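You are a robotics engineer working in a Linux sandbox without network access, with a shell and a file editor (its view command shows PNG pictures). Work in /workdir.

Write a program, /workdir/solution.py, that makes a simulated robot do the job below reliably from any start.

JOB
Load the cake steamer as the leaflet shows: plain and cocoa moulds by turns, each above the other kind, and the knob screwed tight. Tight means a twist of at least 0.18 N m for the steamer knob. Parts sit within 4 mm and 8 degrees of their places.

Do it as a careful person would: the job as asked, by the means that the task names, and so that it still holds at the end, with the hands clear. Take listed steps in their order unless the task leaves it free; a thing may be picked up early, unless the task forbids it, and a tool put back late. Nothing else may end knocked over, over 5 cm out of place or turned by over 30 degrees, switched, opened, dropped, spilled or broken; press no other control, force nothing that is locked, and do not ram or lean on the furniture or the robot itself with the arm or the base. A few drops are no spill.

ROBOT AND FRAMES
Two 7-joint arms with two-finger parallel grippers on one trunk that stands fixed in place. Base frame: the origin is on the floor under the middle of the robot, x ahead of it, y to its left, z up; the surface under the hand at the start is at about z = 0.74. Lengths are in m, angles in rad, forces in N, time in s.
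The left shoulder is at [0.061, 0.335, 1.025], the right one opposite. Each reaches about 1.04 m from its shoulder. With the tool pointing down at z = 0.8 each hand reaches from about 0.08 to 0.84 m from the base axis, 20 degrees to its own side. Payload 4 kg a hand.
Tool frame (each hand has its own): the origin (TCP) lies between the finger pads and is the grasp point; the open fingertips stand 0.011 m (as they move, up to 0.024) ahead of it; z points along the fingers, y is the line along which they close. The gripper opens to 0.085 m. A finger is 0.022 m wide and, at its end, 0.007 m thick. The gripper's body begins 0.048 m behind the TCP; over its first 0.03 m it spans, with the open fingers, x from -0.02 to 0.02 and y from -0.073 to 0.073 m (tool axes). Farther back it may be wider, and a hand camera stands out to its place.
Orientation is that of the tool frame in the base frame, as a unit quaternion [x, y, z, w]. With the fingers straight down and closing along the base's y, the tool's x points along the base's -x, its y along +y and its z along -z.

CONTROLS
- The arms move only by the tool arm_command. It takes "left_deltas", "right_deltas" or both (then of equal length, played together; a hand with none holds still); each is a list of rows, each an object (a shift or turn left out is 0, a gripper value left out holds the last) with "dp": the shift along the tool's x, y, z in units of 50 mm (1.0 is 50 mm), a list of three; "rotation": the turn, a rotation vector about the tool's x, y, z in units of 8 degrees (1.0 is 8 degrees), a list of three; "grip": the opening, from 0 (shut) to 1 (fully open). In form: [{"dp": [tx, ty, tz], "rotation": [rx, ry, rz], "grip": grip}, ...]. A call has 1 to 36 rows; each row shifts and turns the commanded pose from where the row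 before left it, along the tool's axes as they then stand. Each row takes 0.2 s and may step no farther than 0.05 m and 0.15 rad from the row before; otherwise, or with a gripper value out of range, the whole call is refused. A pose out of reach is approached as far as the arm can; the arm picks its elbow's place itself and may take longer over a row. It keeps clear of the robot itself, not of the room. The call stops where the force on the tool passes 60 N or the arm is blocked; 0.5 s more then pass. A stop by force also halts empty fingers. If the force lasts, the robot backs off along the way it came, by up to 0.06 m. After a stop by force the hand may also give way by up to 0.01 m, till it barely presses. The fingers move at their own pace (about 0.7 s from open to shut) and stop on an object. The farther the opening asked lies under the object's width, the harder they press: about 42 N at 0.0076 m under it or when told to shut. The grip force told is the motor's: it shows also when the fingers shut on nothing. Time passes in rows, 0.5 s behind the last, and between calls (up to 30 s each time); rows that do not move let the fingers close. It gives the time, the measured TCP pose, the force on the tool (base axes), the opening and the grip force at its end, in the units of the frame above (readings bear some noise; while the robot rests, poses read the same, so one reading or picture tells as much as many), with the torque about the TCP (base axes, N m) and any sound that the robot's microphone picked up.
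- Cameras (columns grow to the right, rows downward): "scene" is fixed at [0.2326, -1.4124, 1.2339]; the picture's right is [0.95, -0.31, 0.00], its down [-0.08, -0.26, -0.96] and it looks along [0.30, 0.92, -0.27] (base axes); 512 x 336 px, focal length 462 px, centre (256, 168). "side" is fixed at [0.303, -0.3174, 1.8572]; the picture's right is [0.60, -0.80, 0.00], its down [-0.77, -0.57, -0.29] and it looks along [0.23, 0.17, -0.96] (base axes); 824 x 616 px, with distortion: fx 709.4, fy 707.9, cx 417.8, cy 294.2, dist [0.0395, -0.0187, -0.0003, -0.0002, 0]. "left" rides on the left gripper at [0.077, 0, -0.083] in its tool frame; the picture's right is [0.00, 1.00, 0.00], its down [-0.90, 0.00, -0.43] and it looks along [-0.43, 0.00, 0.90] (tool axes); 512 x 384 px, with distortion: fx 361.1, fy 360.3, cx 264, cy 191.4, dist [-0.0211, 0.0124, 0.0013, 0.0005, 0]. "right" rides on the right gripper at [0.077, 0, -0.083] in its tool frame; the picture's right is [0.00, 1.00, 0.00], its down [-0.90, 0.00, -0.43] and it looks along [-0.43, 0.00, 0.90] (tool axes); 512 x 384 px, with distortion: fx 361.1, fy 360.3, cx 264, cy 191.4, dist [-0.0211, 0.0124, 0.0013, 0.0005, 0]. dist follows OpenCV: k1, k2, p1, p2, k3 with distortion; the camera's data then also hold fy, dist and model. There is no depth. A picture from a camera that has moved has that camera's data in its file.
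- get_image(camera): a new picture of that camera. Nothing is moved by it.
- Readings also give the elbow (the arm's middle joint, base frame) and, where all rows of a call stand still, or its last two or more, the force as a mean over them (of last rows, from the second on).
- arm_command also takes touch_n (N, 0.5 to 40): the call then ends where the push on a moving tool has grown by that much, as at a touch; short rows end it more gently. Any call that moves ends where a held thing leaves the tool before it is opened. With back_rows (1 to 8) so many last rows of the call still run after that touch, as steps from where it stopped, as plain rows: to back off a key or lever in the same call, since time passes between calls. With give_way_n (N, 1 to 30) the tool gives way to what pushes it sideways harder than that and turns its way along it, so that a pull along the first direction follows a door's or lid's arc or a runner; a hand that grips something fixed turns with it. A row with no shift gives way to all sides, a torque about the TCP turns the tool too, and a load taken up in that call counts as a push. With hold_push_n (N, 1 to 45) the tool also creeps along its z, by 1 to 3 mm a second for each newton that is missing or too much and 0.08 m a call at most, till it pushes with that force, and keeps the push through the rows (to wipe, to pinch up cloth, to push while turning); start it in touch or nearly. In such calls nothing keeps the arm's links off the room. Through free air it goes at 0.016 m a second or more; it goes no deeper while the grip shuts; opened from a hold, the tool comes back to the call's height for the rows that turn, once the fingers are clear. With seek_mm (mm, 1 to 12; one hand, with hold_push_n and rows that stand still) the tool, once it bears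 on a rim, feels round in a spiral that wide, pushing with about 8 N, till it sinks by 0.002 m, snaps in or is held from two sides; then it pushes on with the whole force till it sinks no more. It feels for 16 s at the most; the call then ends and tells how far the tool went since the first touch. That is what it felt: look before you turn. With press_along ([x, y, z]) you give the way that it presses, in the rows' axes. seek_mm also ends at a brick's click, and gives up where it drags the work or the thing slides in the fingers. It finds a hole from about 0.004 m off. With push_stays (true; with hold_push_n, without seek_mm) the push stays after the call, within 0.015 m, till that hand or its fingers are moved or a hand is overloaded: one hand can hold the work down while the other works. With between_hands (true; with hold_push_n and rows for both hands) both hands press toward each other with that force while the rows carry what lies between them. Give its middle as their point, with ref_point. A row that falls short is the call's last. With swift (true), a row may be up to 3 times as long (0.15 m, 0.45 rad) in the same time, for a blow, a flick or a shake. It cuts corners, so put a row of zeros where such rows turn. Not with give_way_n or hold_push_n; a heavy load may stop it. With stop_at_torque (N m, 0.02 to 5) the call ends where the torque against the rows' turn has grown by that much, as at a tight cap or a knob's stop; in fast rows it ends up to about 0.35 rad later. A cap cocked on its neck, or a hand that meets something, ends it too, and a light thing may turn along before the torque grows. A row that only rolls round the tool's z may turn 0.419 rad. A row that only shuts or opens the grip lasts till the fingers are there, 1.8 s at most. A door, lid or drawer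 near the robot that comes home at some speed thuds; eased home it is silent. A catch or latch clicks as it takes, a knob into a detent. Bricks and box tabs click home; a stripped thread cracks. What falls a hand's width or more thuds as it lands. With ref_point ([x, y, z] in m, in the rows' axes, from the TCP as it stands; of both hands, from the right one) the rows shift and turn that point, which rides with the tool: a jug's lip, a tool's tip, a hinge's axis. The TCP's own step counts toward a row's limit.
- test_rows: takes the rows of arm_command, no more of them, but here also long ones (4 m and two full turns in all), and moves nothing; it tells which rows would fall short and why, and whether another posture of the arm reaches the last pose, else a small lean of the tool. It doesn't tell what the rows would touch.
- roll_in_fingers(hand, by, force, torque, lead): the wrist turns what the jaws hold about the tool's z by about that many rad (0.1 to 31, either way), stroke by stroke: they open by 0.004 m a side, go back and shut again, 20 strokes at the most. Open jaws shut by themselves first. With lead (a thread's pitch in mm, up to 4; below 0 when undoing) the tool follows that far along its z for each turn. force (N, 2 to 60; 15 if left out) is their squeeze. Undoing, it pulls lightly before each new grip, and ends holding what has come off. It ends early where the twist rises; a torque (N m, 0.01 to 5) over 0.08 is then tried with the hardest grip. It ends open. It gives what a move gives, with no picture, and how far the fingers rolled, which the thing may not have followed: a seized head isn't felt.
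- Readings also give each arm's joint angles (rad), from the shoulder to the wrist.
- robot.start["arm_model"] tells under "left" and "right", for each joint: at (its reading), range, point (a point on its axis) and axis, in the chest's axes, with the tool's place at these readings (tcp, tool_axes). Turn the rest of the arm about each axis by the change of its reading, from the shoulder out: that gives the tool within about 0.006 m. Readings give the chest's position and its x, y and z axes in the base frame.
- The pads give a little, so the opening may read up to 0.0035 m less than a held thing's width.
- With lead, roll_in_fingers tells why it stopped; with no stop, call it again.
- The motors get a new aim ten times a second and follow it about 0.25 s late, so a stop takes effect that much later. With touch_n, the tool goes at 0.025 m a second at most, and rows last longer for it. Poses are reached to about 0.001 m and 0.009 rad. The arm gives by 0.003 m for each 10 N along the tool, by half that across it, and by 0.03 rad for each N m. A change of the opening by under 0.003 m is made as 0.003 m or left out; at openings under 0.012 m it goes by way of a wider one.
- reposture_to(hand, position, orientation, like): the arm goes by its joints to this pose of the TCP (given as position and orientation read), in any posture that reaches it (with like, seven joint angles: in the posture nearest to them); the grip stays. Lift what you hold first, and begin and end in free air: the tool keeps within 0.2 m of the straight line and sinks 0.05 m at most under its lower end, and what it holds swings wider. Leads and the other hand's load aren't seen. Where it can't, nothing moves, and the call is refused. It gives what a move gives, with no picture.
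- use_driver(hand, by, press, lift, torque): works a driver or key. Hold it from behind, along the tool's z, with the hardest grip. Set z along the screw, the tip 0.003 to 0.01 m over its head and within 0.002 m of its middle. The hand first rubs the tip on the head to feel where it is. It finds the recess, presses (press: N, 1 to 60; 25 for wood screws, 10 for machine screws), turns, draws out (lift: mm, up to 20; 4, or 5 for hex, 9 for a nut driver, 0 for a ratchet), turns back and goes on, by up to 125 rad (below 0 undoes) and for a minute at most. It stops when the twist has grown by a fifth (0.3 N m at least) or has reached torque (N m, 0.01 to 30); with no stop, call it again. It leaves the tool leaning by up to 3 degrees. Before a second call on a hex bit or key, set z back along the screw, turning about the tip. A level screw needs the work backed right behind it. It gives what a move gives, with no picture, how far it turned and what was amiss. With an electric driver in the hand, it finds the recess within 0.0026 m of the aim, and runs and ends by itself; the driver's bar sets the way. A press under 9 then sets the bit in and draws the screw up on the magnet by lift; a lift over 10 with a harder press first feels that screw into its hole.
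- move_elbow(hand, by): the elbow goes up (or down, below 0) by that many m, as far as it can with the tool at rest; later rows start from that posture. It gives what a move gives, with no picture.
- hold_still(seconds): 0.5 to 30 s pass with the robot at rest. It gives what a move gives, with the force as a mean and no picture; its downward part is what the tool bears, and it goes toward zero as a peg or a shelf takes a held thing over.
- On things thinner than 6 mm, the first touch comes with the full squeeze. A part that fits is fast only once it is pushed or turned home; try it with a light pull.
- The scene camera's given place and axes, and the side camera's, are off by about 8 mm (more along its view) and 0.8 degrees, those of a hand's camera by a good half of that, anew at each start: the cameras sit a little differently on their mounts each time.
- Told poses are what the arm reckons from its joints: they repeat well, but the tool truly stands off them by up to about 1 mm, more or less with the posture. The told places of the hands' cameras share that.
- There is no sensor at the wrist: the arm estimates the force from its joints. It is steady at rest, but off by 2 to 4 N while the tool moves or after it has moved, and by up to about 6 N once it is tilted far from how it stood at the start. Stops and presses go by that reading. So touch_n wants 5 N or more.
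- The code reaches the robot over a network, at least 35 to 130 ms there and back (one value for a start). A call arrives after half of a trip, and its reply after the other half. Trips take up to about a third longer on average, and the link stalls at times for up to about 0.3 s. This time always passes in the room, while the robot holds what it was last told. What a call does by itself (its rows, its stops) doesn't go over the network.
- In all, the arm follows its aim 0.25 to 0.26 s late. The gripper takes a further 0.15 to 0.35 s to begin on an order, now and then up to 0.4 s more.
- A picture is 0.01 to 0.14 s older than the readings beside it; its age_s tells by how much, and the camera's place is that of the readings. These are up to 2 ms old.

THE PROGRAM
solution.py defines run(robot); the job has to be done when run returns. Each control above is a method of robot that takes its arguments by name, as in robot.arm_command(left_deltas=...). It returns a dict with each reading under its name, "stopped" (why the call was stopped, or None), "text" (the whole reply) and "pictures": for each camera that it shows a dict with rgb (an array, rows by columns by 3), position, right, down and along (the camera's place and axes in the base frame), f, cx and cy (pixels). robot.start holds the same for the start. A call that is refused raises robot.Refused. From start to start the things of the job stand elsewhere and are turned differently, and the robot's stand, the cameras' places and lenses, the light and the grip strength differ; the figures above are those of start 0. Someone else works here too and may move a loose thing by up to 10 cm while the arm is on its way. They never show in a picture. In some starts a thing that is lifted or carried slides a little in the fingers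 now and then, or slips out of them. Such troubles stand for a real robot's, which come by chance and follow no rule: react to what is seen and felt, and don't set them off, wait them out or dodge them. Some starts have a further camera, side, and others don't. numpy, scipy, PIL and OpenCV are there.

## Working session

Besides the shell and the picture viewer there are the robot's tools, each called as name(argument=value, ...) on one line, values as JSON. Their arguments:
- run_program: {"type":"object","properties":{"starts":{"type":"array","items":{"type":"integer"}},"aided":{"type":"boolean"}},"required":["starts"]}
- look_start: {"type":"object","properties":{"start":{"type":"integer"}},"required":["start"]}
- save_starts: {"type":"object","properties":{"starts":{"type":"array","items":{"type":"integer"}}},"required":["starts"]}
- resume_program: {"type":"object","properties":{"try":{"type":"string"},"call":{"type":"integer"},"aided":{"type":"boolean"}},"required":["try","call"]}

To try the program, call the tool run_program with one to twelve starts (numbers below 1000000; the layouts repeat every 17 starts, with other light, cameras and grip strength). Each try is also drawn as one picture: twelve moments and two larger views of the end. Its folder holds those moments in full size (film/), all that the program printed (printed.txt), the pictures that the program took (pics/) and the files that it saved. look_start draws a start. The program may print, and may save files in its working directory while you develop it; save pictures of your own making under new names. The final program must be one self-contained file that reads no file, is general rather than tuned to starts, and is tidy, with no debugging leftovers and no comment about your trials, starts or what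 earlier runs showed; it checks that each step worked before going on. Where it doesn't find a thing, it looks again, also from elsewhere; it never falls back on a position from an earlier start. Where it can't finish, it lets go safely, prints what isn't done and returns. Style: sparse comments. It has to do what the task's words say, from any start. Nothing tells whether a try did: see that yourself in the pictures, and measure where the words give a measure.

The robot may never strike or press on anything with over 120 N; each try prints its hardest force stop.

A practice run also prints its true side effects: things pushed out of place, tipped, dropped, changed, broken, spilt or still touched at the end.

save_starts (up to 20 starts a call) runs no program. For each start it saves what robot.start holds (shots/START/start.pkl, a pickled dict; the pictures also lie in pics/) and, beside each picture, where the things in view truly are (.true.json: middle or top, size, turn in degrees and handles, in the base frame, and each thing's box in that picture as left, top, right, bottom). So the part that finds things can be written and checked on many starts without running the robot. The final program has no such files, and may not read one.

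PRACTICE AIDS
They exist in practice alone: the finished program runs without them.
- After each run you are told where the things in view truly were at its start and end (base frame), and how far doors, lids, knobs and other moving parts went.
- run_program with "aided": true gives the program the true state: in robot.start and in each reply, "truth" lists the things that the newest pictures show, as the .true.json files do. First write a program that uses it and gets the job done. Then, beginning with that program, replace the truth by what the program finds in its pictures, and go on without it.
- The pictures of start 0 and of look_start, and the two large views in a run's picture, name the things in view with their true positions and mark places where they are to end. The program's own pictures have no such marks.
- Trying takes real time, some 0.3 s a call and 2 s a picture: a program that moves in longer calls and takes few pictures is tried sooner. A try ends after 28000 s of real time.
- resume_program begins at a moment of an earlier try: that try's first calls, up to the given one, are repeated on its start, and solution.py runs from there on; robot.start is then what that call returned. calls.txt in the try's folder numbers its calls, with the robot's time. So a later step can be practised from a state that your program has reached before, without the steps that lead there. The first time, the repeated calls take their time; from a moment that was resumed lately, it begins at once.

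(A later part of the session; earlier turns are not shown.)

```bash
cd /workdir && cat src/b_arm.py
```

```text
def between(a, b, step, swing):
    """Poses from just after a up to b."""
    d = b - a
    count = max(np.linalg.norm(d[:3]) / step, np.hypot(d[3], d[4]) / swing, 1)
    count = int(np.ceil(count - 1e-6))
    return a + d * np.arange(1, count + 1)[:, None] / count


UPPER_ARM, FOREARM = 0.4208, 0.3143
POSTURE = [-0.3, 0.16, 0, 1.7, 0, 1.28, 1.7]


class Arm:
    def __init__(self, robot, name):
        self.robot, self.name = robot, name
        self.side = 1 if name == 'left' else -1
        self.shoulder = np.array(robot.start['chest position']) + [0.061, 0.335 * self.side, 0]
        self.home = np.array([0.40, 0.44 * self.side, 1.04, 100 * DEG * self.side, 0])
        self.mount = np.zeros(6)
        self.held = None
        self.read(robot.start)
        self.aim = (self.p, self.R)

    def read(self, reply):
        def value(key):
            return reply[f'{self.name}_{key}']
        self.reply = reply
        self.p = np.array(value('position'))
        self.R = Rotation.from_quat(value('orientation')).as_matrix()
        self.opening = value('grip_width')
        self.force, self.torque = np.array(value('contact_force')), np.array(value('torque'))
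        self.joints = np.array(value('joint angles'))
        rough = self.bearing(self.p - 0.31 * self.R[:, 2]) + self.side * (np.pi - self.joints[6])
        heading = rough + wrap(np.arctan2(-self.R[0, 1], self.R[1, 1]) - rough)
        self.pose = np.r_[self.p, heading, np.arctan2(-self.R[2, 0], -self.R[2, 2])]

    def bearing(self, point):
        d = point - self.shoulder
        return np.arctan2(d[..., 1], d[..., 0])

    def margins(self, poses):
        """The reach (m), the wrist's roll and the wrist's bend (rad) that the poses leave to spare."""
        tool = axes_of(poses)[..., 2]
        wrist = poses[..., :3] - 0.3095 * tool
        d, bearing = wrist - self.shoulder, self.bearing(wrist)
        span = np.linalg.norm(d, axis=-1)
        reach = np.minimum(np.minimum(0.734 - span, span - 0.27), level(d) - 0.15)
        roll = self.side * (poses[..., 3] - bearing)
        corner = np.arccos(np.clip((span ** 2 + FOREARM ** 2 - UPPER_ARM ** 2) / (2 * span * FOREARM), -1, 1))
        pitch = np.arctan2(d[..., 2], level(d)) - corner
        outward = tool[..., 0] * np.cos(bearing) + tool[..., 1] * np.sin(bearing)
        # A wrist that comes near straight may flip over.
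        least = np.arcsin(np.sin(pitch) * outward - np.cos(pitch) * tool[..., 2])
        most = np.arccos(np.cos(pitch) * outward + np.sin(pitch) * tool[..., 2])
        return reach, np.minimum(roll - 6 * DEG, 350 * DEG - roll), np.minimum(least - 0.28, 1.95 - most)

    def play(self, poses, **options):
        """Goes through the poses, one a row. Returns why it stopped, if it did."""
        for first in range(0, len(poses), 36):
            rows = []
            p, R = self.aim
            for pose in poses[first:first + 36]:
                axes = axes_of(pose)
                rows.append({'dp': (R.T @ (pose[:3] - p) / 0.05).tolist(),
                             'rotation': (Rotation.from_matrix(R.T @ axes).as_rotvec() / (8 * DEG)).tolist()})
                p, R = pose[:3], axes
            self.read(self.robot.arm_command(**{self.name + '_deltas': rows}, **options))
            slack = Rotation.from_matrix(R.T @ self.R).as_rotvec()
            astray = np.linalg.norm(self.p - p) > 0.004 or np.linalg.norm(slack) > 0.03
            if self.reply['stopped'] or astray:
                self.aim = (self.p, self.R)
                return self.reply['stopped'] or 'fell short'
            self.aim = (p + 0.3 * (self.p - p), R @ turn(0.3 * slack))
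        return None

    def move(self, *goals, speed=0.18, **options):
        poses, here = [], self.pose
        for goal in goals:
            if poses:
                poses.append(here)
            poses.extend(between(here, goal, 0.2 * speed, 0.12))
            here = goal
        return self.play(poses, **options)

    def feel(self, goal, speed=0.02, force=9):
        """Goes to the goal until something is met. Returns the distance that is left."""
        left = np.inf
        for _ in range(5):
            stopped = self.move(goal, speed=speed, touch_n=force)
            before, left = left, np.linalg.norm(goal[:3] - self.p)
            # Joint friction can pass for a touch, so a touch only counts when it repeats.
            if not stopped or left < 0.0015 or before - left < 0.002:
                break
            speed = min(speed, 0.012)
        return left

    def reposture(self):
        orientation = Rotation.from_matrix(axes_of(self.home)).as_quat()
        self.read(self.robot.reposture_to(hand=self.name, position=self.home[:3].tolist(),
                                          orientation=orientation.tolist(), like=POSTURE))
        self.aim = (self.p, self.R)

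    def look(self):
        return View(self.robot.get_image(camera=self.name)['pictures'][self.name], self)

    def grip(self, opening):
        rows = [{'grip': float(np.clip(opening / 0.085, 0, 1))}]
        self.read(self.robot.arm_command(**{self.name + '_deltas': rows}))

    def take(self, thing):
        self.held = Thing(thing.kind, self.R.T @ (thing.p - self.p), self.R.T @ thing.R)

    def pose_for(self, seat, heading):
        """The pose, near that heading, that has the held part upright in the seat."""
        axis = self.held.R[:, 2]
        lean = np.arctan2(-axis[0], -axis[2])
        if seat.kind == 'tier':
            x, y, _ = attitude(heading, lean) @ self.held.R[:, 0]
            heading += wrap(seat.yaw - np.arctan2(y, x), np.pi / 2)
        return np.r_[seat.p - attitude(heading, lean) @ self.held.p, heading, lean]

    def load(self):
        return Thing(self.held.kind, self.p + self.R @ self.held.p, self.R @ self.held.R)

    def holds(self):
        return abs(self.opening - self.held.shape.width + 0.001) < 0.005

    def skin(self):
        points = np.vstack(hand_points(round(self.opening, 3)))
        if self.held:
            body = np.vstack([circle(30) * r + UP * s.bottom for s in self.held.shape.solids
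                              for r in np.arange(s.radius, 0, -0.015)])
            points = np.vstack([points, self.held.p + body @ self.held.R.T])
        return points


Plan = namedtuple('Plan', 'cost arm thing pick place')


def strain(margin, least, enough):
    """0 with enough margin, 1 with the least, and out of the question below that."""
    return np.where(margin < least, np.inf, np.clip((enough - margin) / (enough - least), 0, 1) ** 2)


class Room:
    """What stands on the table, and the ways of the hands among it."""

    def __init__(self):
        self.stand = None
        self.stack = []
        self.loose = []
        self.back = 0.8
        self.sides = (-np.inf, np.inf)

    def things(self):
        return ([self.stand] if self.stand else []) + self.stack + self.loose

    def seat(self, index):
        kind, height, hole = STEPS[index]
        if hole is None:
            return Thing(kind, self.stand.p + UP * height, self.stand.R)
        plate, base = (self.stand, 0) if index < TIER else (self.stack[TIER], STEPS[TIER].height)
        return Thing(kind, plate.p + plate.R @ np.r_[HOLES[hole][:2], height - base], plate.R)

    def rise(self, seat):
        """From how high a part has to come down into its seat."""
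        return 0.046 if seat.kind in MOULDS else self.stand.p[2] + ROD_TOP + 0.008 - seat.p[2]

    def settle(self):
        """Puts the model's parts back into the middle of their play."""
        self.stand.p[2] = TABLE
        for index, thing in enumerate(self.stack):
            seat = self.seat(index)
            thing.p = seat.p
            if index != TIER:
                thing.R = seat.R

    def fence(self):
        """The leaflet leans behind the parts, and other things may stand beside them."""
        self.back = max(t.p[0] + t.radius for t in self.things())
        self.sides = (min(t.p[1] - t.radius for t in self.things()) - 0.04,
                      max(t.p[1] + t.radius for t in self.things()) + 0.04)

    def clearance(self, points, but=None):
        gap = gap_to(points, [c for t in self.things() if t is not but for c in t.cylinders()])
        x, y, z = points[..., 0], points[..., 1], points[..., 2] - TABLE
        leaflet = 0.85 * (self.back + 0.02 + 0.55 * z - x)
        beside = np.maximum(z - 0.06, np.minimum(y - self.sides[0], self.sides[1] - y))
        return np.minimum(gap, np.minimum(leaflet, beside).min(1))

    def strain_of(self, arm, poses, opening, rise, but=None):
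        """How awkward each pose is to come down to from rise above it."""
        reach, roll, bend = np.minimum(arm.margins(poses), arm.margins(raised(poses, rise)))
        cost = strain(reach, 0.002, 0.04) + strain(roll, 0, 25 * DEG) + strain(bend, 0, 0.25)
        wrist = poses[:, :3] - 0.3095 * axes_of(poses)[..., 2]
        cost += strain(arm.side * wrist[:, 1], -0.3, -0.1)
        fine = np.isfinite(cost)
        if fine.any():
            fingers, body = (self.clearance(placed_at(q, poses[fine]), but) for q in hand_points(opening))
            cost[fine] += 3 * strain(fingers, 0.0012, 0.012) + 3 * strain(body, 0.003, 0.018)
        return cost

    def hover(self, thing):
        """How far to lift a loose part so that it clears all the others."""
        return max(TABLE + CLUTTER + 0.018 - thing.p[2], 0.046)

    def plans(self, arm, thing, seat, rise):
        """The best way for each lean in which the arm can take the thing to its seat."""
        shape, found = thing.shape, []
        headings = arm.side * np.arange(-70, 380, 10) * DEG
        ends = headings + (wrap(seat.yaw - thing.yaw, np.pi / 2) if thing.kind == 'tier' else 0)
        change = ends[None] - headings[:, None]
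        for lean in np.array(shape.leans) * DEG:
            picks, places = grip_pose(shape, thing.p, headings, lean), grip_pose(shape, seat.p, ends, lean)
            first = self.strain_of(arm, picks, round(shape.width + 0.012, 3), self.hover(thing), thing)
            second = self.strain_of(arm, places, round(shape.width + 0.006, 3), rise)
            if thing.kind == 'knob':
                second += self.strain_of(arm, grip_pose(shape, seat.p, ends - 80 * DEG, lean), 0.04, 0)
            cost = (first[:, None] + second[None] + 0.15 * abs(change) + 0.2 * abs(lean) + 0.3 * (lean > 0)
                    + 0.03 * abs(headings - arm.pose[3])[:, None])
            if thing.kind == 'tier':
                cost[abs(wrap(change - seat.yaw + thing.yaw, np.pi / 2)) > 0.01] = np.inf
            i, j = np.unravel_index(np.argmin(cost), cost.shape)
            if np.isfinite(cost[i, j]):
                found.append(Plan(cost[i, j], arm, thing, picks[i], places[j]))
        return found

    def stroke(self, arm, foot):
        """The headings and the lean for the longest easy clockwise stroke at the knob."""
        shape, runs = SHAPES['knob'], []
        headings = np.sort(arm.side * np.arange(-70, 380, 10) * DEG)[::-1]
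        for lean in np.array(shape.leans) * DEG:
            fine = self.strain_of(arm, grip_pose(shape, foot, headings, lean), 0.044, 0) < 0.8
            for first, last in np.flatnonzero(np.diff(np.r_[0, fine, 0])).reshape(-1, 2):
                runs.append((headings[first:last], lean))
        return max(runs, key=lambda run: len(run[0]) / (1 + 3 * abs(run[1])), default=None)

    def vantage(self, arm, target, distance, lean, roll):
        """A pose from which the hand's camera looks at the target, with about that roll of the wrist."""
        rolls = np.arange(-30, 390, 10) * DEG
        headings = arm.bearing(target) + arm.side * rolls
        tcp = target - attitude(headings, lean) @ (EYE + distance * GAZE)
        poses = np.c_[tcp, headings, np.full(len(rolls), lean)]
        cost = self.strain_of(arm, poses, 0.085, 0) + abs(rolls - roll)
        cost += strain(self.clearance(placed_at(hand_points(0.085)[0], poses)), 0.015, 0.04)
        return poses[np.argmin(cost)] if np.isfinite(cost.min()) else None

    def route(self, arm, goal):
        """Waypoints from where the arm is to the goal, well clear of everything."""
        here, skin = arm.pose, arm.skin()
        routes = [[goal]]
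        aside = np.r_[0.52, 0.24 * arm.side]

        def outside(pose):
            away = pose[:2] - self.stand.p[:2] if self.stand else np.zeros(2)
            if not 0.03 < np.linalg.norm(away) < 0.12:
                return pose
            return shifted(pose, np.r_[0.05 * unit(unit(away) + unit(aside - pose[:2])), 0])

        for z in (max(here[2], goal[2]), TABLE + 0.17, TABLE + 0.25):
            a, b = (np.r_[q[:2], max(q[2], z), q[3:]] for q in (here, goal))
            c, d = outside(here), outside(goal)
            z = max(a[2], b[2])
            middle = [np.r_[aside, z, here[3:]], np.r_[aside, z, goal[3:]]]
            routes += [[a, goal], [b, goal], [a, b, goal], [c, d, goal], [c, np.r_[d[:3], here[3:]], d, goal],
                       middle + [goal], [a] + middle + [b, goal], [c] + middle + [d, goal]]
            if not arm.held:
                upright = [q * [1, 1, 1, 1, 0] for q in middle]
                routes += [upright + [goal], [c] + upright + [goal], [a] + upright + [b, goal]]
        best, least = None, np.inf
        for route in routes:
            stops = [here] + route
            length = sum(np.linalg.norm((b - a) * [1, 1, 1, 0.1, 0.1]) + 0.02 for a, b in zip(stops, stops[1:]))
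            if length >= least:
                continue
            poses = np.vstack([here] + [between(a, b, 0.015, 0.15) for a, b in zip(stops, stops[1:])])
            points = placed_at(skin, poses)
            gap = np.minimum(self.clearance(points), points[..., 2].min(1) - TABLE - CLUTTER + 0.008)
            reach, roll, bend = arm.margins(poses)
            cost = length
            # Near its two ends a route needs no more room than those ends have.
            away = np.minimum(*(np.linalg.norm((poses - q) * [1, 1, 1, 0.1, 0.1], axis=1) for q in (here, goal)))
            for margin, enough in ((gap, 0.025), (reach, 0.015), (0.1 * roll, 0.01), (0.1 * bend, 0.01)):
                wanted = np.minimum(enough, min(margin[0], margin[-1]) + 0.2 * away)
                cost += 100 * max(0, (wanted - margin).max() - 0.001)
                cost += np.inf if margin.min() < min(0, margin[0] - 0.001) else 0
            if cost < least:
                best, least = route, cost
        return best
```

```bash
cd /workdir && cat src/c_vision.py
```

```text
def outline(thing, eye):
    """Points on the part's edges, the edges' directions, and the points moved just off the part."""
    eye = (eye - thing.p) @ thing.R
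    step = max(np.linalg.norm(eye) / 90, 0.0012)
    across = unit(np.cross(eye, UP))
    found = []
    for solid in thing.shape.solids:
        if solid.rough:
            continue
        for x, y, radius in ((0, 0, -solid.radius),) + solid.holes:
            out = circle(int(2 * np.pi * abs(radius) / step) + 10)
            for z in (solid.bottom, solid.top) if solid.top - solid.bottom > 0.001 else (solid.top,):
                points = [x, y, z] + abs(radius) * out
                found.append((points, np.cross(UP, out), points + 0.0002 * (UP - np.sign(radius) * out)))
        if solid.top - solid.bottom > 0.01 and level(eye) > 0.4 * abs(eye[2]):
            for out in (across, -across):
                points = np.arange(solid.bottom + step, solid.top - step, step)[:, None] * UP + solid.radius * out
                found.append((points, 0 * points + UP, points + 0.0005 * out))
    points, directions, loosened = (np.vstack(part) @ thing.R.T for part in zip(*found))
    return points + thing.p, directions, loosened + thing.p


def hidden(points, eye, things):
    blocked = np.zeros(len(points), bool)
    for thing in things:
        start = (points - thing.p) @ thing.R
        way = (eye - thing.p) @ thing.R - start
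        nearest = -(start[:, :2] * way[:, :2]).sum(1) / (level(way) ** 2 + 1e-12)
        for solid in thing.shape.solids:
            span = np.sort(np.clip(([solid.bottom, solid.top] - start[:, 2:]) / way[:, 2:], 0, 1), 1)
            closest = start + np.clip(nearest, *span.T)[:, None] * way
            hit = (span[:, 1] > span[:, 0]) & (level(closest) < solid.radius)
            if hit.any():
                ends = start[:, None] + span[..., None] * way[:, None]
                for x, y, radius in solid.holes:
                    hit &= level(ends - [x, y, 0]).max(1) > radius
                blocked |= hit
    return blocked


class Fingers:
    """The wide open fingers, whose edges show where the camera sits on the hand."""
    LINES = np.array([[[10.2, 44.0, 8.55], [10.2, 49.0, 8.55]],
                      [[5.2, 42.2, 9.65], [-6.8, 42.2, 9.65]],
                      [[-10.5, 42.5, 4.35], [-10.5, 42.5, -9.65]],
                      [[10.2, 49.95, 7.35], [10.2, 49.95, -19.65]],
                      [[10.2, 44.8, 7.35], [10.2, 44.8, -21.65]]]) / 1000

    def __init__(self, arm):
        self.p, self.R = arm.p, arm.R

    def outline(self):
        lines = np.vstack([self.LINES, self.LINES * [1, -1, 1]]) @ self.R.T
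        points = np.linspace(lines[:, 0], lines[:, 1], 10).reshape(-1, 3)
        return self.p + points, np.tile(lines[:, 1] - lines[:, 0], (10, 1))


Edges = namedtuple('Edges', 'points slope miss found')


class View:
    """A picture from a hand's camera, which stands at p with the axes R (right, down, along)."""

    def __init__(self, picture, arm):
        self.image = cv2.GaussianBlur(picture['rgb'].astype(np.float32), (0, 0), 0.6)
        self.focal = np.array([picture['f'], picture.get('fy', picture['f'])])
        self.centre = np.array([picture['cx'], picture['cy']]) - 0.5
        self.dist = picture.get('dist', np.zeros(5))
        axes = Rotation.from_matrix(np.array([picture[k] for k in ('right', 'down', 'along')]).T).as_matrix()
        self.p, self.R = picture['position'] + axes @ arm.mount[:3], axes @ turn(arm.mount[3:])
        self.fingers = Fingers(arm)
        self.open = np.ones(self.image.shape[:2], np.uint8)
        for box in finger_boxes(arm.opening):
            corners = np.stack(np.meshgrid(box[:2], box[2:4], box[4:]), -1).reshape(-1, 3)
            pixels = np.round(self.project(arm.p + corners @ arm.R.T)).astype(np.int32)
            cv2.fillConvexPoly(self.open, cv2.convexHull(pixels), 0)
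        self.open = cv2.erode(self.open, np.ones((7, 7), np.uint8), borderValue=0)

    def project(self, points):
        q = (points - self.p) @ self.R
        x, y = np.moveaxis(np.clip(q[..., :2] / np.maximum(q[..., 2:], 0.005), -1.5, 1.5), -1, 0)
        k1, k2, p1, p2, k3 = self.dist
        r2 = x * x + y * y
        scale = 1 + r2 * (k1 + r2 * (k2 + r2 * k3))
        bent = [x * scale + 2 * p1 * x * y + p2 * (r2 + 2 * x * x), y * scale + p1 * (r2 + 2 * y * y) + 2 * p2 * x * y]
        return np.stack(bent, -1) * self.focal + self.centre

    def sample(self, pixels):
        return cv2.remap(self.image, pixels.astype(np.float32), None, cv2.INTER_CUBIC, borderMode=cv2.BORDER_REPLICATE)

    def shows(self, pixels):
        return cv2.remap(self.open, pixels.astype(np.float32), None, cv2.INTER_NEAREST) > 0

    def covers(self, thing, scene):
        rim = thing.p + thing.radius * circle(12) + UP * thing.height
        return self.shows(self.project(rim)[None]).all() and not hidden(rim, self.p, scene).any()

    def colours(self, points, scene):
        pixels = self.project(points)[None]
        return self.sample(pixels)[self.shows(pixels) & ~hidden(points, self.p, scene)]

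    def edges(self, thing, scene, reach):
        """By how many pixels the picture's edges miss the part's, and how that changes as it moves."""
        if thing is self.fingers:
            return self.trace(*thing.outline(), reach)
        points, directions, loosened = outline(thing, self.p)
        keep = self.shows(self.project(points)[None])[0]
        if keep.any():
            keep[keep] = ~hidden(loosened[keep], self.p, scene)
        if not keep.any():
            return Edges(np.zeros((0, 3)), np.zeros((0, 3)), np.zeros(0), np.zeros(0, bool))
        return self.trace(points[keep], directions[keep], reach, self.shows)

    def trace(self, points, directions, reach, shows=lambda pixels: True):
        pixels = self.project(points)
        slopes = (self.project(points[:, None] + 1e-5 * np.eye(3)) - pixels[:, None]) / 1e-5
        along = unit(np.einsum('ni,nij->nj', directions, slopes))
        normal = along[:, ::-1] * [1, -1]
        ticks = np.arange(-reach - 1, reach + 1.1, 0.5)
        probes = pixels[:, None] + ticks[:, None] * normal[:, None]
        lanes = [self.sample(probes + k * along[:, None]) for k in (-1.5, 0, 1.5)]
        profile = sum(lanes) / 3
        step = np.linalg.norm(profile[:, 2:] - profile[:, :-2], axis=2)
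        skew = np.linalg.norm(lanes[2] - lanes[0], axis=2)[:, 2:-2] / 3
        before, at, after = step[:, :-2], step[:, 1:-1], step[:, 2:]
        peak = (at >= before) & (at > after) & (at > 5 + 1.5 * skew) & shows(probes[:, 2:-2])
        best = np.argmax(peak * np.sqrt(at) * np.exp(-0.7 * (ticks[2:-2] / reach) ** 2), 1)
        before, at, after, peak = (v[np.arange(len(best)), best] for v in (before, at, after, peak))
        miss = ticks[2:-2][best] + 0.25 * np.clip((before - after) / (before - 2 * at + after - 1e-6), -1, 1)
        return Edges(points, np.einsum('nij,nj->ni', slopes, normal), miss, peak)

    def rings(self, z, radii, floor):
        """Places at that height that look like the middle of such circles, as (score, point)."""
        corners = [[u, v, 1] @ self.R.T for u in (-0.72, 0.72) for v in (-0.54, 0.54)]
        spots = np.array([self.p + d * (self.p[2] - z) / max(-d[2], 0.5) for d in corners])[:, :2]
        low, high = spots.min(0) - 0.5 * radii[0], spots.max(0) + 0.5 * radii[0]
        x, y = np.meshgrid(*(np.arange(a, b, 0.001) for a, b in zip(low, high)))
        grid = np.stack([x, y, 0 * x + z], -1)
        pixels = self.project(grid)
        flat, seen = self.sample(pixels), self.shows(pixels)
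        gx, gy = (cv2.Sobel(flat, cv2.CV_32F, *d, scale=0.125) for d in ((1, 0), (0, 1)))
        field = ((gx + 1j * gy) ** 2).sum(2)
        field *= seen / (abs(field) + 16)
        ticks = np.arange(-int(1000 * radii[0]) - 3, int(1000 * radii[0]) + 4)
        offset = ticks[None] + 1j * ticks[:, None]
        band = sum(np.exp(-(abs(offset) - 1000 * r) ** 2) for r in radii)
        band /= band.sum()
        score = fftconvolve(field, band * np.exp(-2j * np.angle(offset)), 'same').real
        score = (score / np.maximum(fftconvolve(seen, band, 'same'), 0.6)).astype(np.float32)
        peaks = (score > floor) & (score == cv2.dilate(score, np.ones((13, 13), np.uint8)))
        return list(zip(score[peaks], grid[peaks]))


class Freedom:
    """Lets some parts, or some cameras, move as one body by about these amounts (m and degrees)."""

    def __init__(self, movers, shift, swing=0, pivot=None, axes=np.eye(3)):
        self.movers, self.axes = movers, axes
        self.pivot = movers[0].p.copy() if pivot is None else pivot
        self.scale = np.r_[np.ones(3) * shift, np.ones(3) * swing * DEG]
        self.moved = np.zeros(6)

    def effect(self, view, thing, edges):
        if (thing in self.movers) == (view in self.movers):
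            return np.zeros((len(edges.points), 6))
        if view in self.movers:
            slope, pivot, axes = -edges.slope, view.p, view.R
        else:
            slope, pivot, axes = edges.slope, self.pivot, self.axes
        return np.c_[slope @ axes, np.cross(edges.points - pivot, slope) @ axes] * self.scale

    def apply(self, step):
        self.moved += step
        shift, swing = np.reshape(step * self.scale, (2, 3))
        for mover in self.movers:
            pivot, axes = (mover.p, mover.R) if isinstance(mover, View) else (self.pivot, self.axes)
            rotation = turn(axes @ swing)
            mover.p, mover.R = pivot + rotation @ (mover.p - pivot) + axes @ shift, rotation @ mover.R
        self.pivot = self.pivot + self.axes @ shift


def adjust(views, things, freedoms, scene=(), reaches=(8, 5, 3, 2, 2), trust=1, fingers=False):
    """Moves parts and cameras within their freedoms until the edges agree."""
    scene = list(scene) + [t for t in things if t not in scene]
    for reach in reaches:
        effects, misses = [], []
        for view in views:
            for thing in things + [view.fingers] * fingers:
                edges = view.edges(thing, scene, reach)
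                effects.append(np.hstack([f.effect(view, thing, edges) for f in freedoms])[edges.found])
                misses.append(edges.miss[edges.found])
        effect, miss = np.vstack(effects), np.concatenate(misses)
        moved = np.concatenate([f.moved for f in freedoms])
        step, spread = 0 * moved, 0.2 * reach
        for width in spread * np.array([8, 4, 2, 1.5, 1, 1, 1, 1]):
            weighted = trust * effect.T / (1 + ((miss - effect @ step) / width) ** 2) / max(spread, 1)
            step = np.linalg.solve(weighted @ effect + np.eye(len(step)), weighted @ miss - moved)
        for freedom, part in zip(freedoms, step.reshape(-1, 6)):
            freedom.apply(part)


def support(views, thing, scene=()):
    """The share of the part's edges in sight that the pictures show, and how many points are in sight."""
    scene = [thing] + [t for t in scene if t is not thing]
    edges = [view.edges(thing, scene, 1.5) for view in views]
    count = sum(len(e.found) for e in edges)
    return sum((e.found & (abs(e.miss) < 1.2)).sum() for e in edges) / max(count, 1), count


def spot(view, kind, heights, floor=0.3):
    """Upright parts of that kind that the view suggests, with their foot at one of the heights; best first."""
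    solid = SHAPES[kind].solids[0 if kind in PLATES else -1]
    radii = [solid.radius] + [r for x, y, r in solid.holes if x == 0]
    rings = sorted((ring for z in heights for ring in view.rings(z + solid.top, radii, floor)), key=lambda r: -r[0])
    found = []
    for _, point in rings:
        if all(level(point - t.p) > 0.6 * t.radius for t in found):
            found.append(Thing(kind, point - solid.top * UP))
    if solid.holes is HOLES:
        for thing in found[:3]:
            holes = [(score, complex(*(point - thing.p)[:2]))
                     for score, point in view.rings(thing.p[2] + solid.top, [HOLES[0][2]], 0.2)]
            votes = sum(-score * (d / abs(d)) ** 4 for score, d in holes if abs(abs(d) - 0.0523) < 0.005)
            thing.R = turn(UP * np.angle(votes) / 4)
    return found[:3] if kind in PLATES else found


def find_stand(view):
    """The empty stand, seen by a camera whose true place is not known yet."""
    found = spot(view, 'stand', TABLE + np.arange(-0.016, 0.017, 0.004), 0.45)
    for stand in found:
        adjust([view], [stand], [Freedom([stand], 0.004, (0.5, 0.5, 3))], reaches=(4, 3, 2))
    # The tier looks much the same but lies lower.
    found = [t for t in found if support([view], t)[0] > 0.5 and t.p[2] > TABLE - 0.018]
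    return max(found, key=lambda t: t.p[2], default=None)


def calibrate(views, sightings):
    """Returns the stand and the camera's true place on its mount, from sightings of the one by the other."""
    stand = Thing('stand', np.r_[np.median([t.p[:2] for t in sightings], 0), TABLE],
                  turn(UP * np.angle(sum(np.exp(4j * t.yaw) for t in sightings)) / 4))
    mount = Freedom(views, 0.005, 0.5)
    errors = [Freedom([view, view.fingers], 0.0005, 0.04, axes=view.R) for view in views]
    for view, seen, error in zip(views, sightings, errors):
        error.apply(np.r_[(stand.p - seen.p) @ view.R, 0, 0, 0] / error.scale)
    freedoms = [mount, Freedom([stand], (0.02, 0.02, 0.0007), (0.03, 0.03, 3))] + errors
    adjust(views, [stand], freedoms, reaches=(5, 4, 3))
    freedoms += [Freedom([view.fingers], 0.0002, 0.3) for view in views]
    adjust(views, [stand], freedoms, reaches=(8, 6, 4, 3, 2, 2), fingers=True)
    shown = min(support(views, stand)[0], np.mean([support([view], view.fingers)[0] for view in views]))
    sound = shown > 0.6 and max(abs(error.moved).max() for error in errors) < 5
    return (stand, mount.moved * mount.scale) if sound else None


def kind_by_colour(views, thing, scene):
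    """What the part is, given its shape and the colour of its top; None if the two don't agree."""
    if thing.kind in PLATES:
        return thing.kind
    top = thing.shape.solids[-1]
    bore = top.holes[0][2] if top.holes else 0
    points = np.vstack([circle(16) * (bore + (top.radius - bore) * k) for k in (0.3, 0.5, 0.7)])
    points = thing.p + (points + UP * (top.top + 0.0005)) @ thing.R.T
    colours = np.vstack([view.colours(points, scene) for view in views])
    if len(colours) < 10:
        return None
    red, green, blue = np.median(colours, 0)
    if thing.kind in MOULDS:
        yellow = green - blue > 0.5 * (red - blue)
        return None if max(red, green) < 1.04 * blue else 'plain' if yellow else 'cocoa'
    if thing.kind == 'sleeve':
        return 'sleeve' if green < 0.5 * red else None
    grey = 0.72 * red < blue < 1.3 * red
    return thing.kind if grey and (thing.kind == 'spacer' or green < 150) else None


def rate(views, thing, scene):
    """How well the part shows in the views, from 0 to 1, in both shape and colour."""
    share, count = support(views, thing, scene)
    kind = kind_by_colour(views, thing, scene)
    thing.kind = kind or thing.kind
    return share * count / (count + 8) if kind and count > 25 else 0


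def examine(views, thing, scene):
    views = [copy(view) for view in views]
    freedoms = [Freedom([thing], (0.003, 0.003, 0.0015), (0, 0, 3))]
    freedoms += [Freedom([view], 0.0006) for view in views if len(views) > 1]
    adjust(views, [thing], freedoms, scene, reaches=(3, 2, 2))
    return rate(views, thing, scene)


def best_fit(view, thing, scene, starts, shift, swing, axes=np.eye(3)):
    """A copy of the part, fitted from the best of the starts (in shares of its freedom), and its support."""
    fits = []
    for start in starts:
        guess = thing.copy()
        freedom = Freedom([guess], shift, swing, thing.p + thing.R[:, 2] * thing.shape.hold, axes)
        freedom.apply(np.array(start, float))
        adjust([view], [guess], [freedom], scene, reaches=(4, 3, 2, 2), trust=0.3)
        share = support([view], guess, scene)[0]
        fits.append((share - 0.01 * freedom.moved @ freedom.moved, share, guess))
    return max(fits, key=lambda fit: fit[0])[:0:-1]


def recognise(views, scene):
    """The loose parts that stand in the views, the surest first."""
    found = []

    def free(thing, others):
        return all(level(thing.p - t.p) > 0.8 * (thing.radius + t.radius) for t in others)

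    for kinds in (('tier', 'cover'), ('plain',), ('sleeve', 'knob', 'spacer')):
        tried = []
        for kind in kinds:
            for thing in (t for view in views for t in spot(view, kind, [TABLE + TRAY_FLOOR / 2], 0.5)):
                known = any(t.shape is thing.shape and level(t.p - thing.p) < 0.0015 for t in tried)
                if not known and free(thing, found + scene[:1]):
                    thing.score = examine([v for v in views if level(v.p - thing.p) < 0.3], thing, scene)
                    tried.append(thing)
        for thing in sorted(tried, key=lambda t: -t.score):
            if thing.score > 0.5 and free(thing, found):
                found.append(thing)
    return sorted(found, key=lambda t: -t.score)


NUDGES = [np.zeros(6)] + [sign * 1.3 * np.eye(6)[k] for k in range(3) for sign in (1, -1)]


def refind(view, thing, scene):
    """The loose part as the view shows it at its known place, or None."""
    scene = [t for t in scene if t is not thing]
    seen = best_fit(view, thing, scene, NUDGES, 0.0012, (0, 0, 1))[0]
    seen.score = rate([view], seen, scene)
    return seen if seen.score > 0.45 and seen.kind == thing.kind else None


def fit_stack(views, room, scene=()):
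    """Fits the steamer, as far as it is built, to the views; returns the support of its top plate."""
    room.settle()
    parts = [room.stand] + room.stack
    freedoms = [Freedom(parts, (0.003, 0.003, 0.001), (0, 0, 3))]
    if len(room.stack) > TIER:
        freedoms.append(Freedom(room.stack[TIER:TIER + 5], 0.0003, (2, 2, 2)))
    for thing in room.stack:
        if thing.kind != 'tier':
            freedoms.append(Freedom([thing], 0.0007 if thing.kind in MOULDS else 0.0004,
                                    (1, 1, 0) if thing.kind == 'cover' else 0))
    adjust(views, parts, freedoms, scene)
    return support(views, [t for t in parts if t.kind in PLATES][-1], parts + list(scene))


def fit_load(view, arm, scene):
    """Finds how the part sits in the fingers; returns its support."""
    load, axes = arm.load(), turn(UP * arm.pose[3])
    firm, share = best_fit(view, load, scene, NUDGES, (0.0008, 0.0003, 0.0008), (0.2, 0.4, 1), axes)
    starts = [(x, 0, z, 0, swing, 0) for x in (-1, 0, 1) for z in (-1.5, -0.7, 0) for swing in (-1, 0, 1)]
    slid, better = best_fit(view, load, scene, starts, (0.004, 0.0003, 0.004), (0.3, 6, 4), axes)
    arm.take(slid if better > share + 0.12 else firm)
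    return share, better
```

```bash
cd /workdir && cat src/d_job.py; cat dev_log.py; cat off.py; cat mk.sh
```

```text
class Job:
    def __init__(self, robot):
        self.robot = robot
        self.arms = [Arm(robot, 'left'), Arm(robot, 'right')]
        self.room = Room()

    def other(self, arm):
        return self.arms[arm is self.arms[0]]

    def go(self, arm, goal):
        route = self.room.route(arm, goal)
        if route is None:
            raise Trouble(f'the {arm.name} hand has no clear way')
        stopped = arm.move(*route)
        if stopped:
            raise Trouble(f'the {arm.name} hand stopped on its way: {stopped}')

    def park(self, arm):
        if np.linalg.norm(arm.p - arm.home[:3]) > 0.01:
            self.go(arm, arm.home)
        if abs(arm.joints[0] + arm.joints[2] - POSTURE[0]) > 1.5 or abs(arm.joints[4]) > 0.6:
            arm.reposture()

    def look_at(self, arm, target, distance=0.31, lean=-25, roll=110):
        """A view of the target, or None if the hand can't get one."""
        self.park(self.other(arm))
        pose = self.room.vantage(arm, np.array(target), distance, lean * DEG, roll * DEG)
        if pose is None:
            return None
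        if arm.opening < 0.08 and not arm.held:
            arm.grip(0.085)
        self.go(arm, pose)
        return arm.look()

    def find_stand(self, arm):
        for x, y in ((0.6, -0.05), (0.6, 0.12), (0.6, -0.22), (0.45, 0), (0.7, 0)):
            view = self.look_at(arm, (x, y, TABLE + 0.03), 0.40, -15, 90)
            stand = view and find_stand(view)
            if stand:
                return stand
        raise Trouble('the stand was not found')

    def calibrate(self, arm):
        """Finds the stand, and with it where the hand's camera truly sits."""
        for _ in range(3):
            if self.room.stand is None:
                self.room.stand = self.find_stand(arm)
            target = np.r_[self.room.stand.p[:2], TABLE + 0.032]
            views = [self.look_at(arm, target, *way) for way in
                     ((0.29, 10, 25), (0.29, 10, 90), (0.33, -25, 110), (0.33, -25, 180), (0.33, -25, 250))]
            seen = [(view, stand) for view in views if view for stand in [find_stand(view)] if stand]
            result = len(seen) >= 4 and calibrate(*map(list, zip(*seen)))
            if result:
                self.room.stand, arm.mount = result
                return
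            self.room.stand = None
        raise Trouble(f'the {arm.name} camera could not be calibrated')

    def scan(self, arm):
        y = self.room.stand.p[1]
        spots = [(0.72, d) for d in (0.07, 0.2, 0.33, 0.45)] + [(0.5, d) for d in (0.45, 0.33, 0.2, 0.07)]
        views = [self.look_at(arm, (x, y + arm.side * d, TABLE + 0.01)) for x, d in spots]
        return [view for view in views if view]

    def get_bearings(self):
        for arm in self.arms:
            arm.reposture()
        views = []
        for arm in self.arms:
            self.calibrate(arm)
            views += self.scan(arm)
        self.room.loose = recognise(views, [self.room.stand])
        self.room.fence()

    def choose(self, seat):
        room = self.room
        wanted = sum(step.kind == seat.kind for step in STEPS[len(room.stack):])
        things = [t for t in room.loose if t.kind == seat.kind][:wanted]
        plans = [p for arm in self.arms for t in things for p in room.plans(arm, t, seat, room.rise(seat))]
        if not plans:
            raise Trouble(f'no {seat.kind} is within reach')
        return min(plans, key=lambda plan: plan.cost)

    def pick(self, plan):
        arm, thing, room = plan.arm, plan.thing, self.room
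        shape = thing.shape
        self.park(self.other(arm))
        arm.grip(shape.width + 0.03)
        self.go(arm, raised(plan.pick, room.hover(thing)))
        seen = refind(arm.look(), thing, room.things())
        if seen is None:
            raise Trouble(f'the {thing.kind} is no longer where it was')
        thing.p, thing.R = seen.p, seen.R
        pose = grip_pose(shape, thing.p, *plan.pick[3:])
        arm.grip(shape.width + 0.012)
        arm.move(raised(pose, 0.04), speed=0.08)
        if arm.feel(pose, speed=0.025) > 0.003:
            raise Trouble(f'the fingers met something at the {thing.kind}')
        arm.grip(shape.width - (0.005 if thing.kind in MOULDS else 0.008))
        arm.take(thing)
        arm.held.p[1] = 0
        if not arm.holds():
            raise Trouble(f'the {thing.kind} is not in the fingers')
        room.loose.remove(thing)
        stopped = arm.move(raised(pose, room.hover(thing)), speed=0.08)
        if stopped:
            raise Trouble(f'lifting the {thing.kind} stopped: {stopped}')

    def locate(self, view, scene=()):
        share, count = fit_stack([view], self.room, scene)
        if share < 0.4:
            raise Trouble('the steamer is not where it was')

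    def inspect(self, arm):
        """Looks at the steamer from above."""
        top = np.r_[self.room.stand.p[:2], TABLE + ROD_TOP]
        roll = arm.side * (arm.pose[3] - arm.bearing(top)) / DEG
        view = self.look_at(arm, top, 0.17, -25, roll)
        if view is None:
            raise Trouble(f'the {arm.name} hand can get no view of the steamer')
        self.locate(view)
        return view

    def place(self, plan, index):
        arm, room = plan.arm, self.room
        seat = room.seat(index)
        rise = room.rise(seat)
        rest = THREAD if seat.kind == 'knob' else 0.0005
        self.go(arm, raised(arm.pose_for(seat, plan.place[3]), rise))
        for attempt in range(4):
            view = arm.look()
            fit_load(view, arm, room.things())
            if seat.kind in MOULDS:
                self.locate(view, [arm.load()])
            seat = room.seat(index)
            pose = arm.pose_for(seat, plan.place[3])
            arm.move(raised(pose, rise), speed=0.05)
            left = 0
            if seat.kind not in MOULDS:
                left = arm.feel(raised(pose, max(rise - 0.035, rest)), speed=0.012)
            if left < 0.003 and arm.feel(raised(pose, rest), speed=0.025) < 0.003:
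                return seat
            arm.move(raised(pose, rise), speed=0.05)
        raise Trouble(f'the {seat.kind} does not go into its place')

    def release(self, arm, rise):
        arm.grip(arm.held.shape.width + 0.006)
        arm.held = None
        arm.move(raised(arm.pose, rise), speed=0.1)

    def screw(self, arm, seat):
        """Turns the knob home in small steps, with a light push, until its twist has risen."""
        shape, twists = seat.shape, []
        foot = seat.p + UP * THREAD
        headings, lean = self.room.stroke(arm, foot)
        poses = [arm.pose_for(Thing('knob', foot - UP * 0.001), arm.pose[3] - k * 10 * DEG) for k in range(1, 9)]
        arm.grip(0)
        while len(twists) < 36 * 9:
            for pose in poses:
                arm.move(pose)
                twists.append(arm.torque[2])
                excess = np.array(twists[-2:]) - np.median(twists[-20:])
                if excess.min() > 0.25:
                    return
            arm.grip(shape.width + 0.012)
            arm.held = None
            foot = seat.p + UP * (max(THREAD - PITCH * len(twists) / 36, 0) - 0.003)
            start = grip_pose(shape, foot, headings[0], lean)
            if abs(arm.pose[4] - lean) > 0.05 or not headings[-1] - 0.05 < arm.pose[3] < headings[0]:
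                arm.move(raised(arm.pose, 0.03))
                self.go(arm, raised(start, 0.035))
                arm.move(start, speed=0.05)
            else:
                arm.play(list(grip_pose(shape, foot, np.arange(arm.pose[3], headings[0], 0.13), lean)) + [start])
            arm.grip(0)
            arm.take(Thing('knob', foot))
            poses = grip_pose(shape, foot - UP * 0.0015, headings[1:], lean)
        raise Trouble('the knob does not get tight')

    def fill(self, index):
        room = self.room
        seat = room.seat(index)
        plan = self.choose(seat)
        arm = plan.arm
        if seat.kind not in MOULDS and plan.place[4] > 0.4:
            self.inspect(arm)
        elif seat.kind not in MOULDS:
            self.park(self.other(arm))
            arm.grip(0.06)
            self.go(arm, raised(plan.place, room.rise(seat) + 0.01))
            self.locate(arm.look())
        self.pick(plan)
        seat = self.place(plan, index)
        if seat.kind == 'knob':
            self.screw(arm, seat)
        self.release(arm, room.rise(seat))
        room.stack.append(seat)
        self.inspect(arm)

    def work(self):
        self.get_bearings()
        for index in range(len(STEPS)):
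            self.fill(index)
        for arm in self.arms:
            self.park(arm)


def run(robot):
    job = Job(robot)
    try:
        job.work()
    except (Trouble, robot.Refused) as trouble:
        print(f'Not done: {trouble}')

import pickle,sys,traceback,time
NAMES={'plain batter mould':'plain','cocoa batter mould':'cocoa','spacer tube':'spacer','steamer tier':'tier','drip cover':'cover','grip sleeve':'sleeve','steamer knob':'knob','steamer stand':'stand'}
class G: n=0;calls=0;truth=[];job=None;f=None;t=0
def say(*a):
    if G.f is None: G.f=open('dev.txt','w')
    print(f'[{G.calls} t{G.t:.0f} x{G.n}]',*a,file=G.f);G.f.flush()
def truth_of(r):
    out=[]
    for t in r.get('truth',[]):
        if t['name'] in NAMES:
            k=NAMES[t['name']];o=Thing(k,t['centre'],turn(UP*t['yaw']*DEG));o.p[2]=t['foot_top_z'][0];o.info=t;out.append(o)
    return out
def err(t):
    c=[q for q in G.truth if q.kind==t.kind]
    if not c: return f'{t.kind} {np.round(t.p,4)} tilt {t.tilt/DEG:.1f}'
    q=min(c,key=lambda q:np.linalg.norm(q.p-t.p));mid=t.p+t.R[:,2]*t.height/2
    return f'{t.kind} err {np.round((np.r_[mid[:2],t.p[2]]-q.p)*1e3,1)} tilt {t.tilt/DEG:.1f}/{q.info["tilt"]}'+(f' yaw {wrap(t.yaw-q.yaw,np.pi/2)/DEG:.1f}' if t.kind in('stand','tier') else '')
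class Log:
    def __init__(s,robot): s.r=robot;s.start=robot.start;s.L=[];s.Refused=robot.Refused
    def __getattr__(s,k):
        f=getattr(s.r,k)
        def g(**kw):
            G.calls+=1
            try: r=f(**kw)
            except s.Refused as e: say('REFUSED',k,e);raise
            s.L.append((k,kw,{a:b for a,b in r.items() if a not in('pictures',)}));G.t=r.get('t',G.t)
            if k=='get_image': G.truth=truth_of(r);G.last=r
            if r.get('stopped'): say('  stopped:',r['stopped'])
            for l in r['text'].split('\n'):
                if any(w in l for w in('sound','heard','thud','crack','click','fell short','falls short')): say('  TEXT',l[:200])
            return r
        return g
def hook(owner,name,after=None,before=None):
    f=owner[name] if isinstance(owner,dict) else getattr(owner,name)
    def g(*a,**k):
        if before: before(*a,**k)
        r=f(*a,**k)
        if after: after(r,*a,**k)
        return r
    if isinstance(owner,dict): owner[name]=g
    else: setattr(owner,name,g)
def dump(t): return t and (t.kind,t.p.copy(),t.R.copy())
def on_look(v,arm):
    G.n+=1;tag=sys._getframe(2).f_code.co_name;room=G.job.room;r=G.last
    rec=dict(pictures={arm.name:r['pictures'][arm.name]},truth=r.get('truth',[]),tag=tag,tcp=(arm.p,arm.R),pose=arm.pose,opening=arm.opening,mount=arm.mount,held=dump(arm.held),stand=dump(room.stand),stack=[dump(t) for t in room.stack],loose=[dump(t) for t in room.loose],call=G.calls)
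    pickle.dump(rec,open(f'x{G.n:03d}_{arm.name}_{tag}.pkl','wb'))
D=globals()
hook(Arm,'look',on_look)
hook(Arm,'feel',lambda r,arm,*a,**k:say(f'  feel left {r*1e3:.1f} F',np.round(arm.force,1)))
hook(Arm,'reposture',lambda r,arm:say('  reposture',arm.name,arm.joints))
hook(Arm,'holds',lambda r,arm:r or say('  NOT HELD',arm.opening))
hook(D,'calibrate',lambda r,v,s:say('cal',len(v),r and (err(r[0]),np.round(r[1][:3]*1e3,1),np.round(r[1][3:]/DEG,2))))
hook(D,'recognise',lambda r,*a:say('recognise',len(r),*[f'{t.kind[:3]}{t.score:.2f}' for t in r]))
hook(D,'refind',lambda r,v,t,s:say('  refind',r and f'{r.score:.2f} moved {np.round((r.p-t.p)*1e3,1)} {err(r)}'))
hook(D,'fit_stack',lambda r,v,room,*a:say(f'  stack {r[0]:.2f}/{r[1]}',err(room.stand),'|',room.stack and err(room.stack[-1])+' s=%.2f/%d'%support(v,room.stack[-1],room.things()+list(a[0] if a else []))))
hook(D,'fit_load',lambda r,v,arm,s:say(f'  load {r[0]:.2f}/{r[1]:.2f}',err(arm.load()),'moved',np.round((arm.held.p-G.held.p)*1e3,1),'w',arm.opening,'prior',G.prior),lambda v,arm,s:(setattr(G,'held',arm.held.copy()),setattr(G,'prior',err(arm.load())[len(arm.held.kind):])))
hook(Job,'pick',before=lambda job,p:say(f'== {len(job.room.stack)} {p.thing.kind} {p.arm.name} cost {p.cost:.2f} lean {p.pick[4]/DEG:.0f} h {p.pick[3]/DEG:.0f}->{p.place[3]/DEG:.0f}'))
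hook(Job,'__init__',lambda r,job,robot:setattr(G,'job',job))
hook(Trouble,'__init__',before=lambda e,*a:say('TROUBLE',*a))
run0=run
def run(robot):
    robot=Log(robot);t0=time.time()
    try: run0(robot)
    except Exception: say(traceback.format_exc());print('EXCEPTION')
    finally:
        pickle.dump(robot.L,open('log.pkl','wb'));say('end, real',round(time.time()-t0),'cpu',round(time.process_time()))
import pickle,glob,time,sys,json
from solution import *
NAMES={'plain batter mould':'plain','cocoa batter mould':'cocoa','spacer tube':'spacer','steamer tier':'tier','drip cover':'cover','grip sleeve':'sleeve','steamer knob':'knob','steamer stand':'stand'}
class FakeArm:
    def __init__(s,name): s.name=name;s.mount=np.zeros(6);s.held=None
def truth_of(r):
    out=[]
    for t in r.get('truth',[]):
        if t['name'] in NAMES:
            k=NAMES[t['name']];o=Thing(k,t['centre'],turn(UP*t['yaw']*DEG));o.p[2]=t['foot_top_z'][0];o.info=t;out.append(o)
    return out
def view_of(r,arm):
    pic=r['pictures'][arm.name]
    C=Rotation.from_matrix(np.array([pic[k] for k in('right','down','along')]).T).as_matrix()
    arm.R=C@np.array([[0,1,0],[-.9026,0,-.4305],[-.4305,0,.9026]]);arm.p=pic['position']-arm.R@{'left':[.07728,-.00098,-.0819],'right':[.077,-.0009,-.0835]}[arm.name];arm.opening=r['opening']
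    v=View(pic,arm);v.rec=r;v.rgb=pic['rgb'];return v
def records(run,pat='*'):
    return [dict(pickle.load(open(f,'rb')),file=f) for f in sorted(glob.glob(f'runs/{run}/x*{pat}*.pkl'))]
def all_truth(recs):
    seen={}
    for r in recs:
        for t in truth_of(r): seen[(t.kind,tuple(t.p))]=t
    return list(seen.values())
def draw(v,things,scene=None,sc=2,crop=None,label=''):
    im=cv2.resize(v.rgb[...,::-1],None,fx=sc,fy=sc,interpolation=cv2.INTER_CUBIC)
    cs,_=cv2.findContours(cv2.resize(v.open,None,fx=sc,fy=sc,interpolation=0),cv2.RETR_LIST,cv2.CHAIN_APPROX_SIMPLE);cv2.drawContours(im,cs,-1,(255,128,0),1)
    for t in things:
        e=v.edges(t,scene or things,1.5)
        for u,ok in zip(v.project(e.points),e.found&(abs(e.miss)<1.2)):
            cv2.circle(im,(int(round((u[0]+.5)*sc-.5)),int(round((u[1]+.5)*sc-.5))),1,(0,255,0) if ok else (0,0,255),-1)
    cv2.putText(im,label,(5,22),0,.7,(0,255,255),2)
    return im
def sheet(ims,out,cols,sc=1):
    ims=[cv2.resize(i,None,fx=sc,fy=sc,interpolation=cv2.INTER_AREA) for i in ims]
    while len(ims)%cols: ims.append(ims[0]*0)
    cv2.imwrite(out,np.vstack([np.hstack(ims[i:i+cols]) for i in range(0,len(ims),cols)]))
RUNS=[f'016_start{s}' for s in(1,2,3,5,8,10,12,14)]
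def mk(d): return d and Thing(*d)
def state(r):
    h=list(r['pictures'])[0];arm=Arm.__new__(Arm);arm.name=h;arm.mount=r['mount'];arm.p,arm.R=r['tcp'];arm.pose=r['pose'];arm.opening=r['opening'];arm.held=mk(r['held']);arm.side=1 if h=='left' else -1;arm.shoulder=np.array([.061,.335*arm.side,1.025])
    v=View(r['pictures'][h],arm);v.rgb=r['pictures'][h]['rgb'];v.rec=r
    room=Room();room.stand=mk(r['stand']);room.stack=[mk(d) for d in r['stack']];room.loose=[mk(d) for d in r['loose']]
    return arm,v,room
def rec(run,n): return records(run,f'{n:03d}')[0]
def crop(v,im,p,half,sc):
    u=np.round(v.project(p)).astype(int);a=np.clip(u-half,0,[512-2*half,384-2*half]);return im[a[1]*sc:(a[1]+2*half)*sc,a[0]*sc:(a[0]+2*half)*sc]
#!/bin/bash
cd /workdir; cat src/a_model.py src/b_arm.py src/c_vision.py src/d_job.py "$@" > solution.py; python3 -m py_compile solution.py
```

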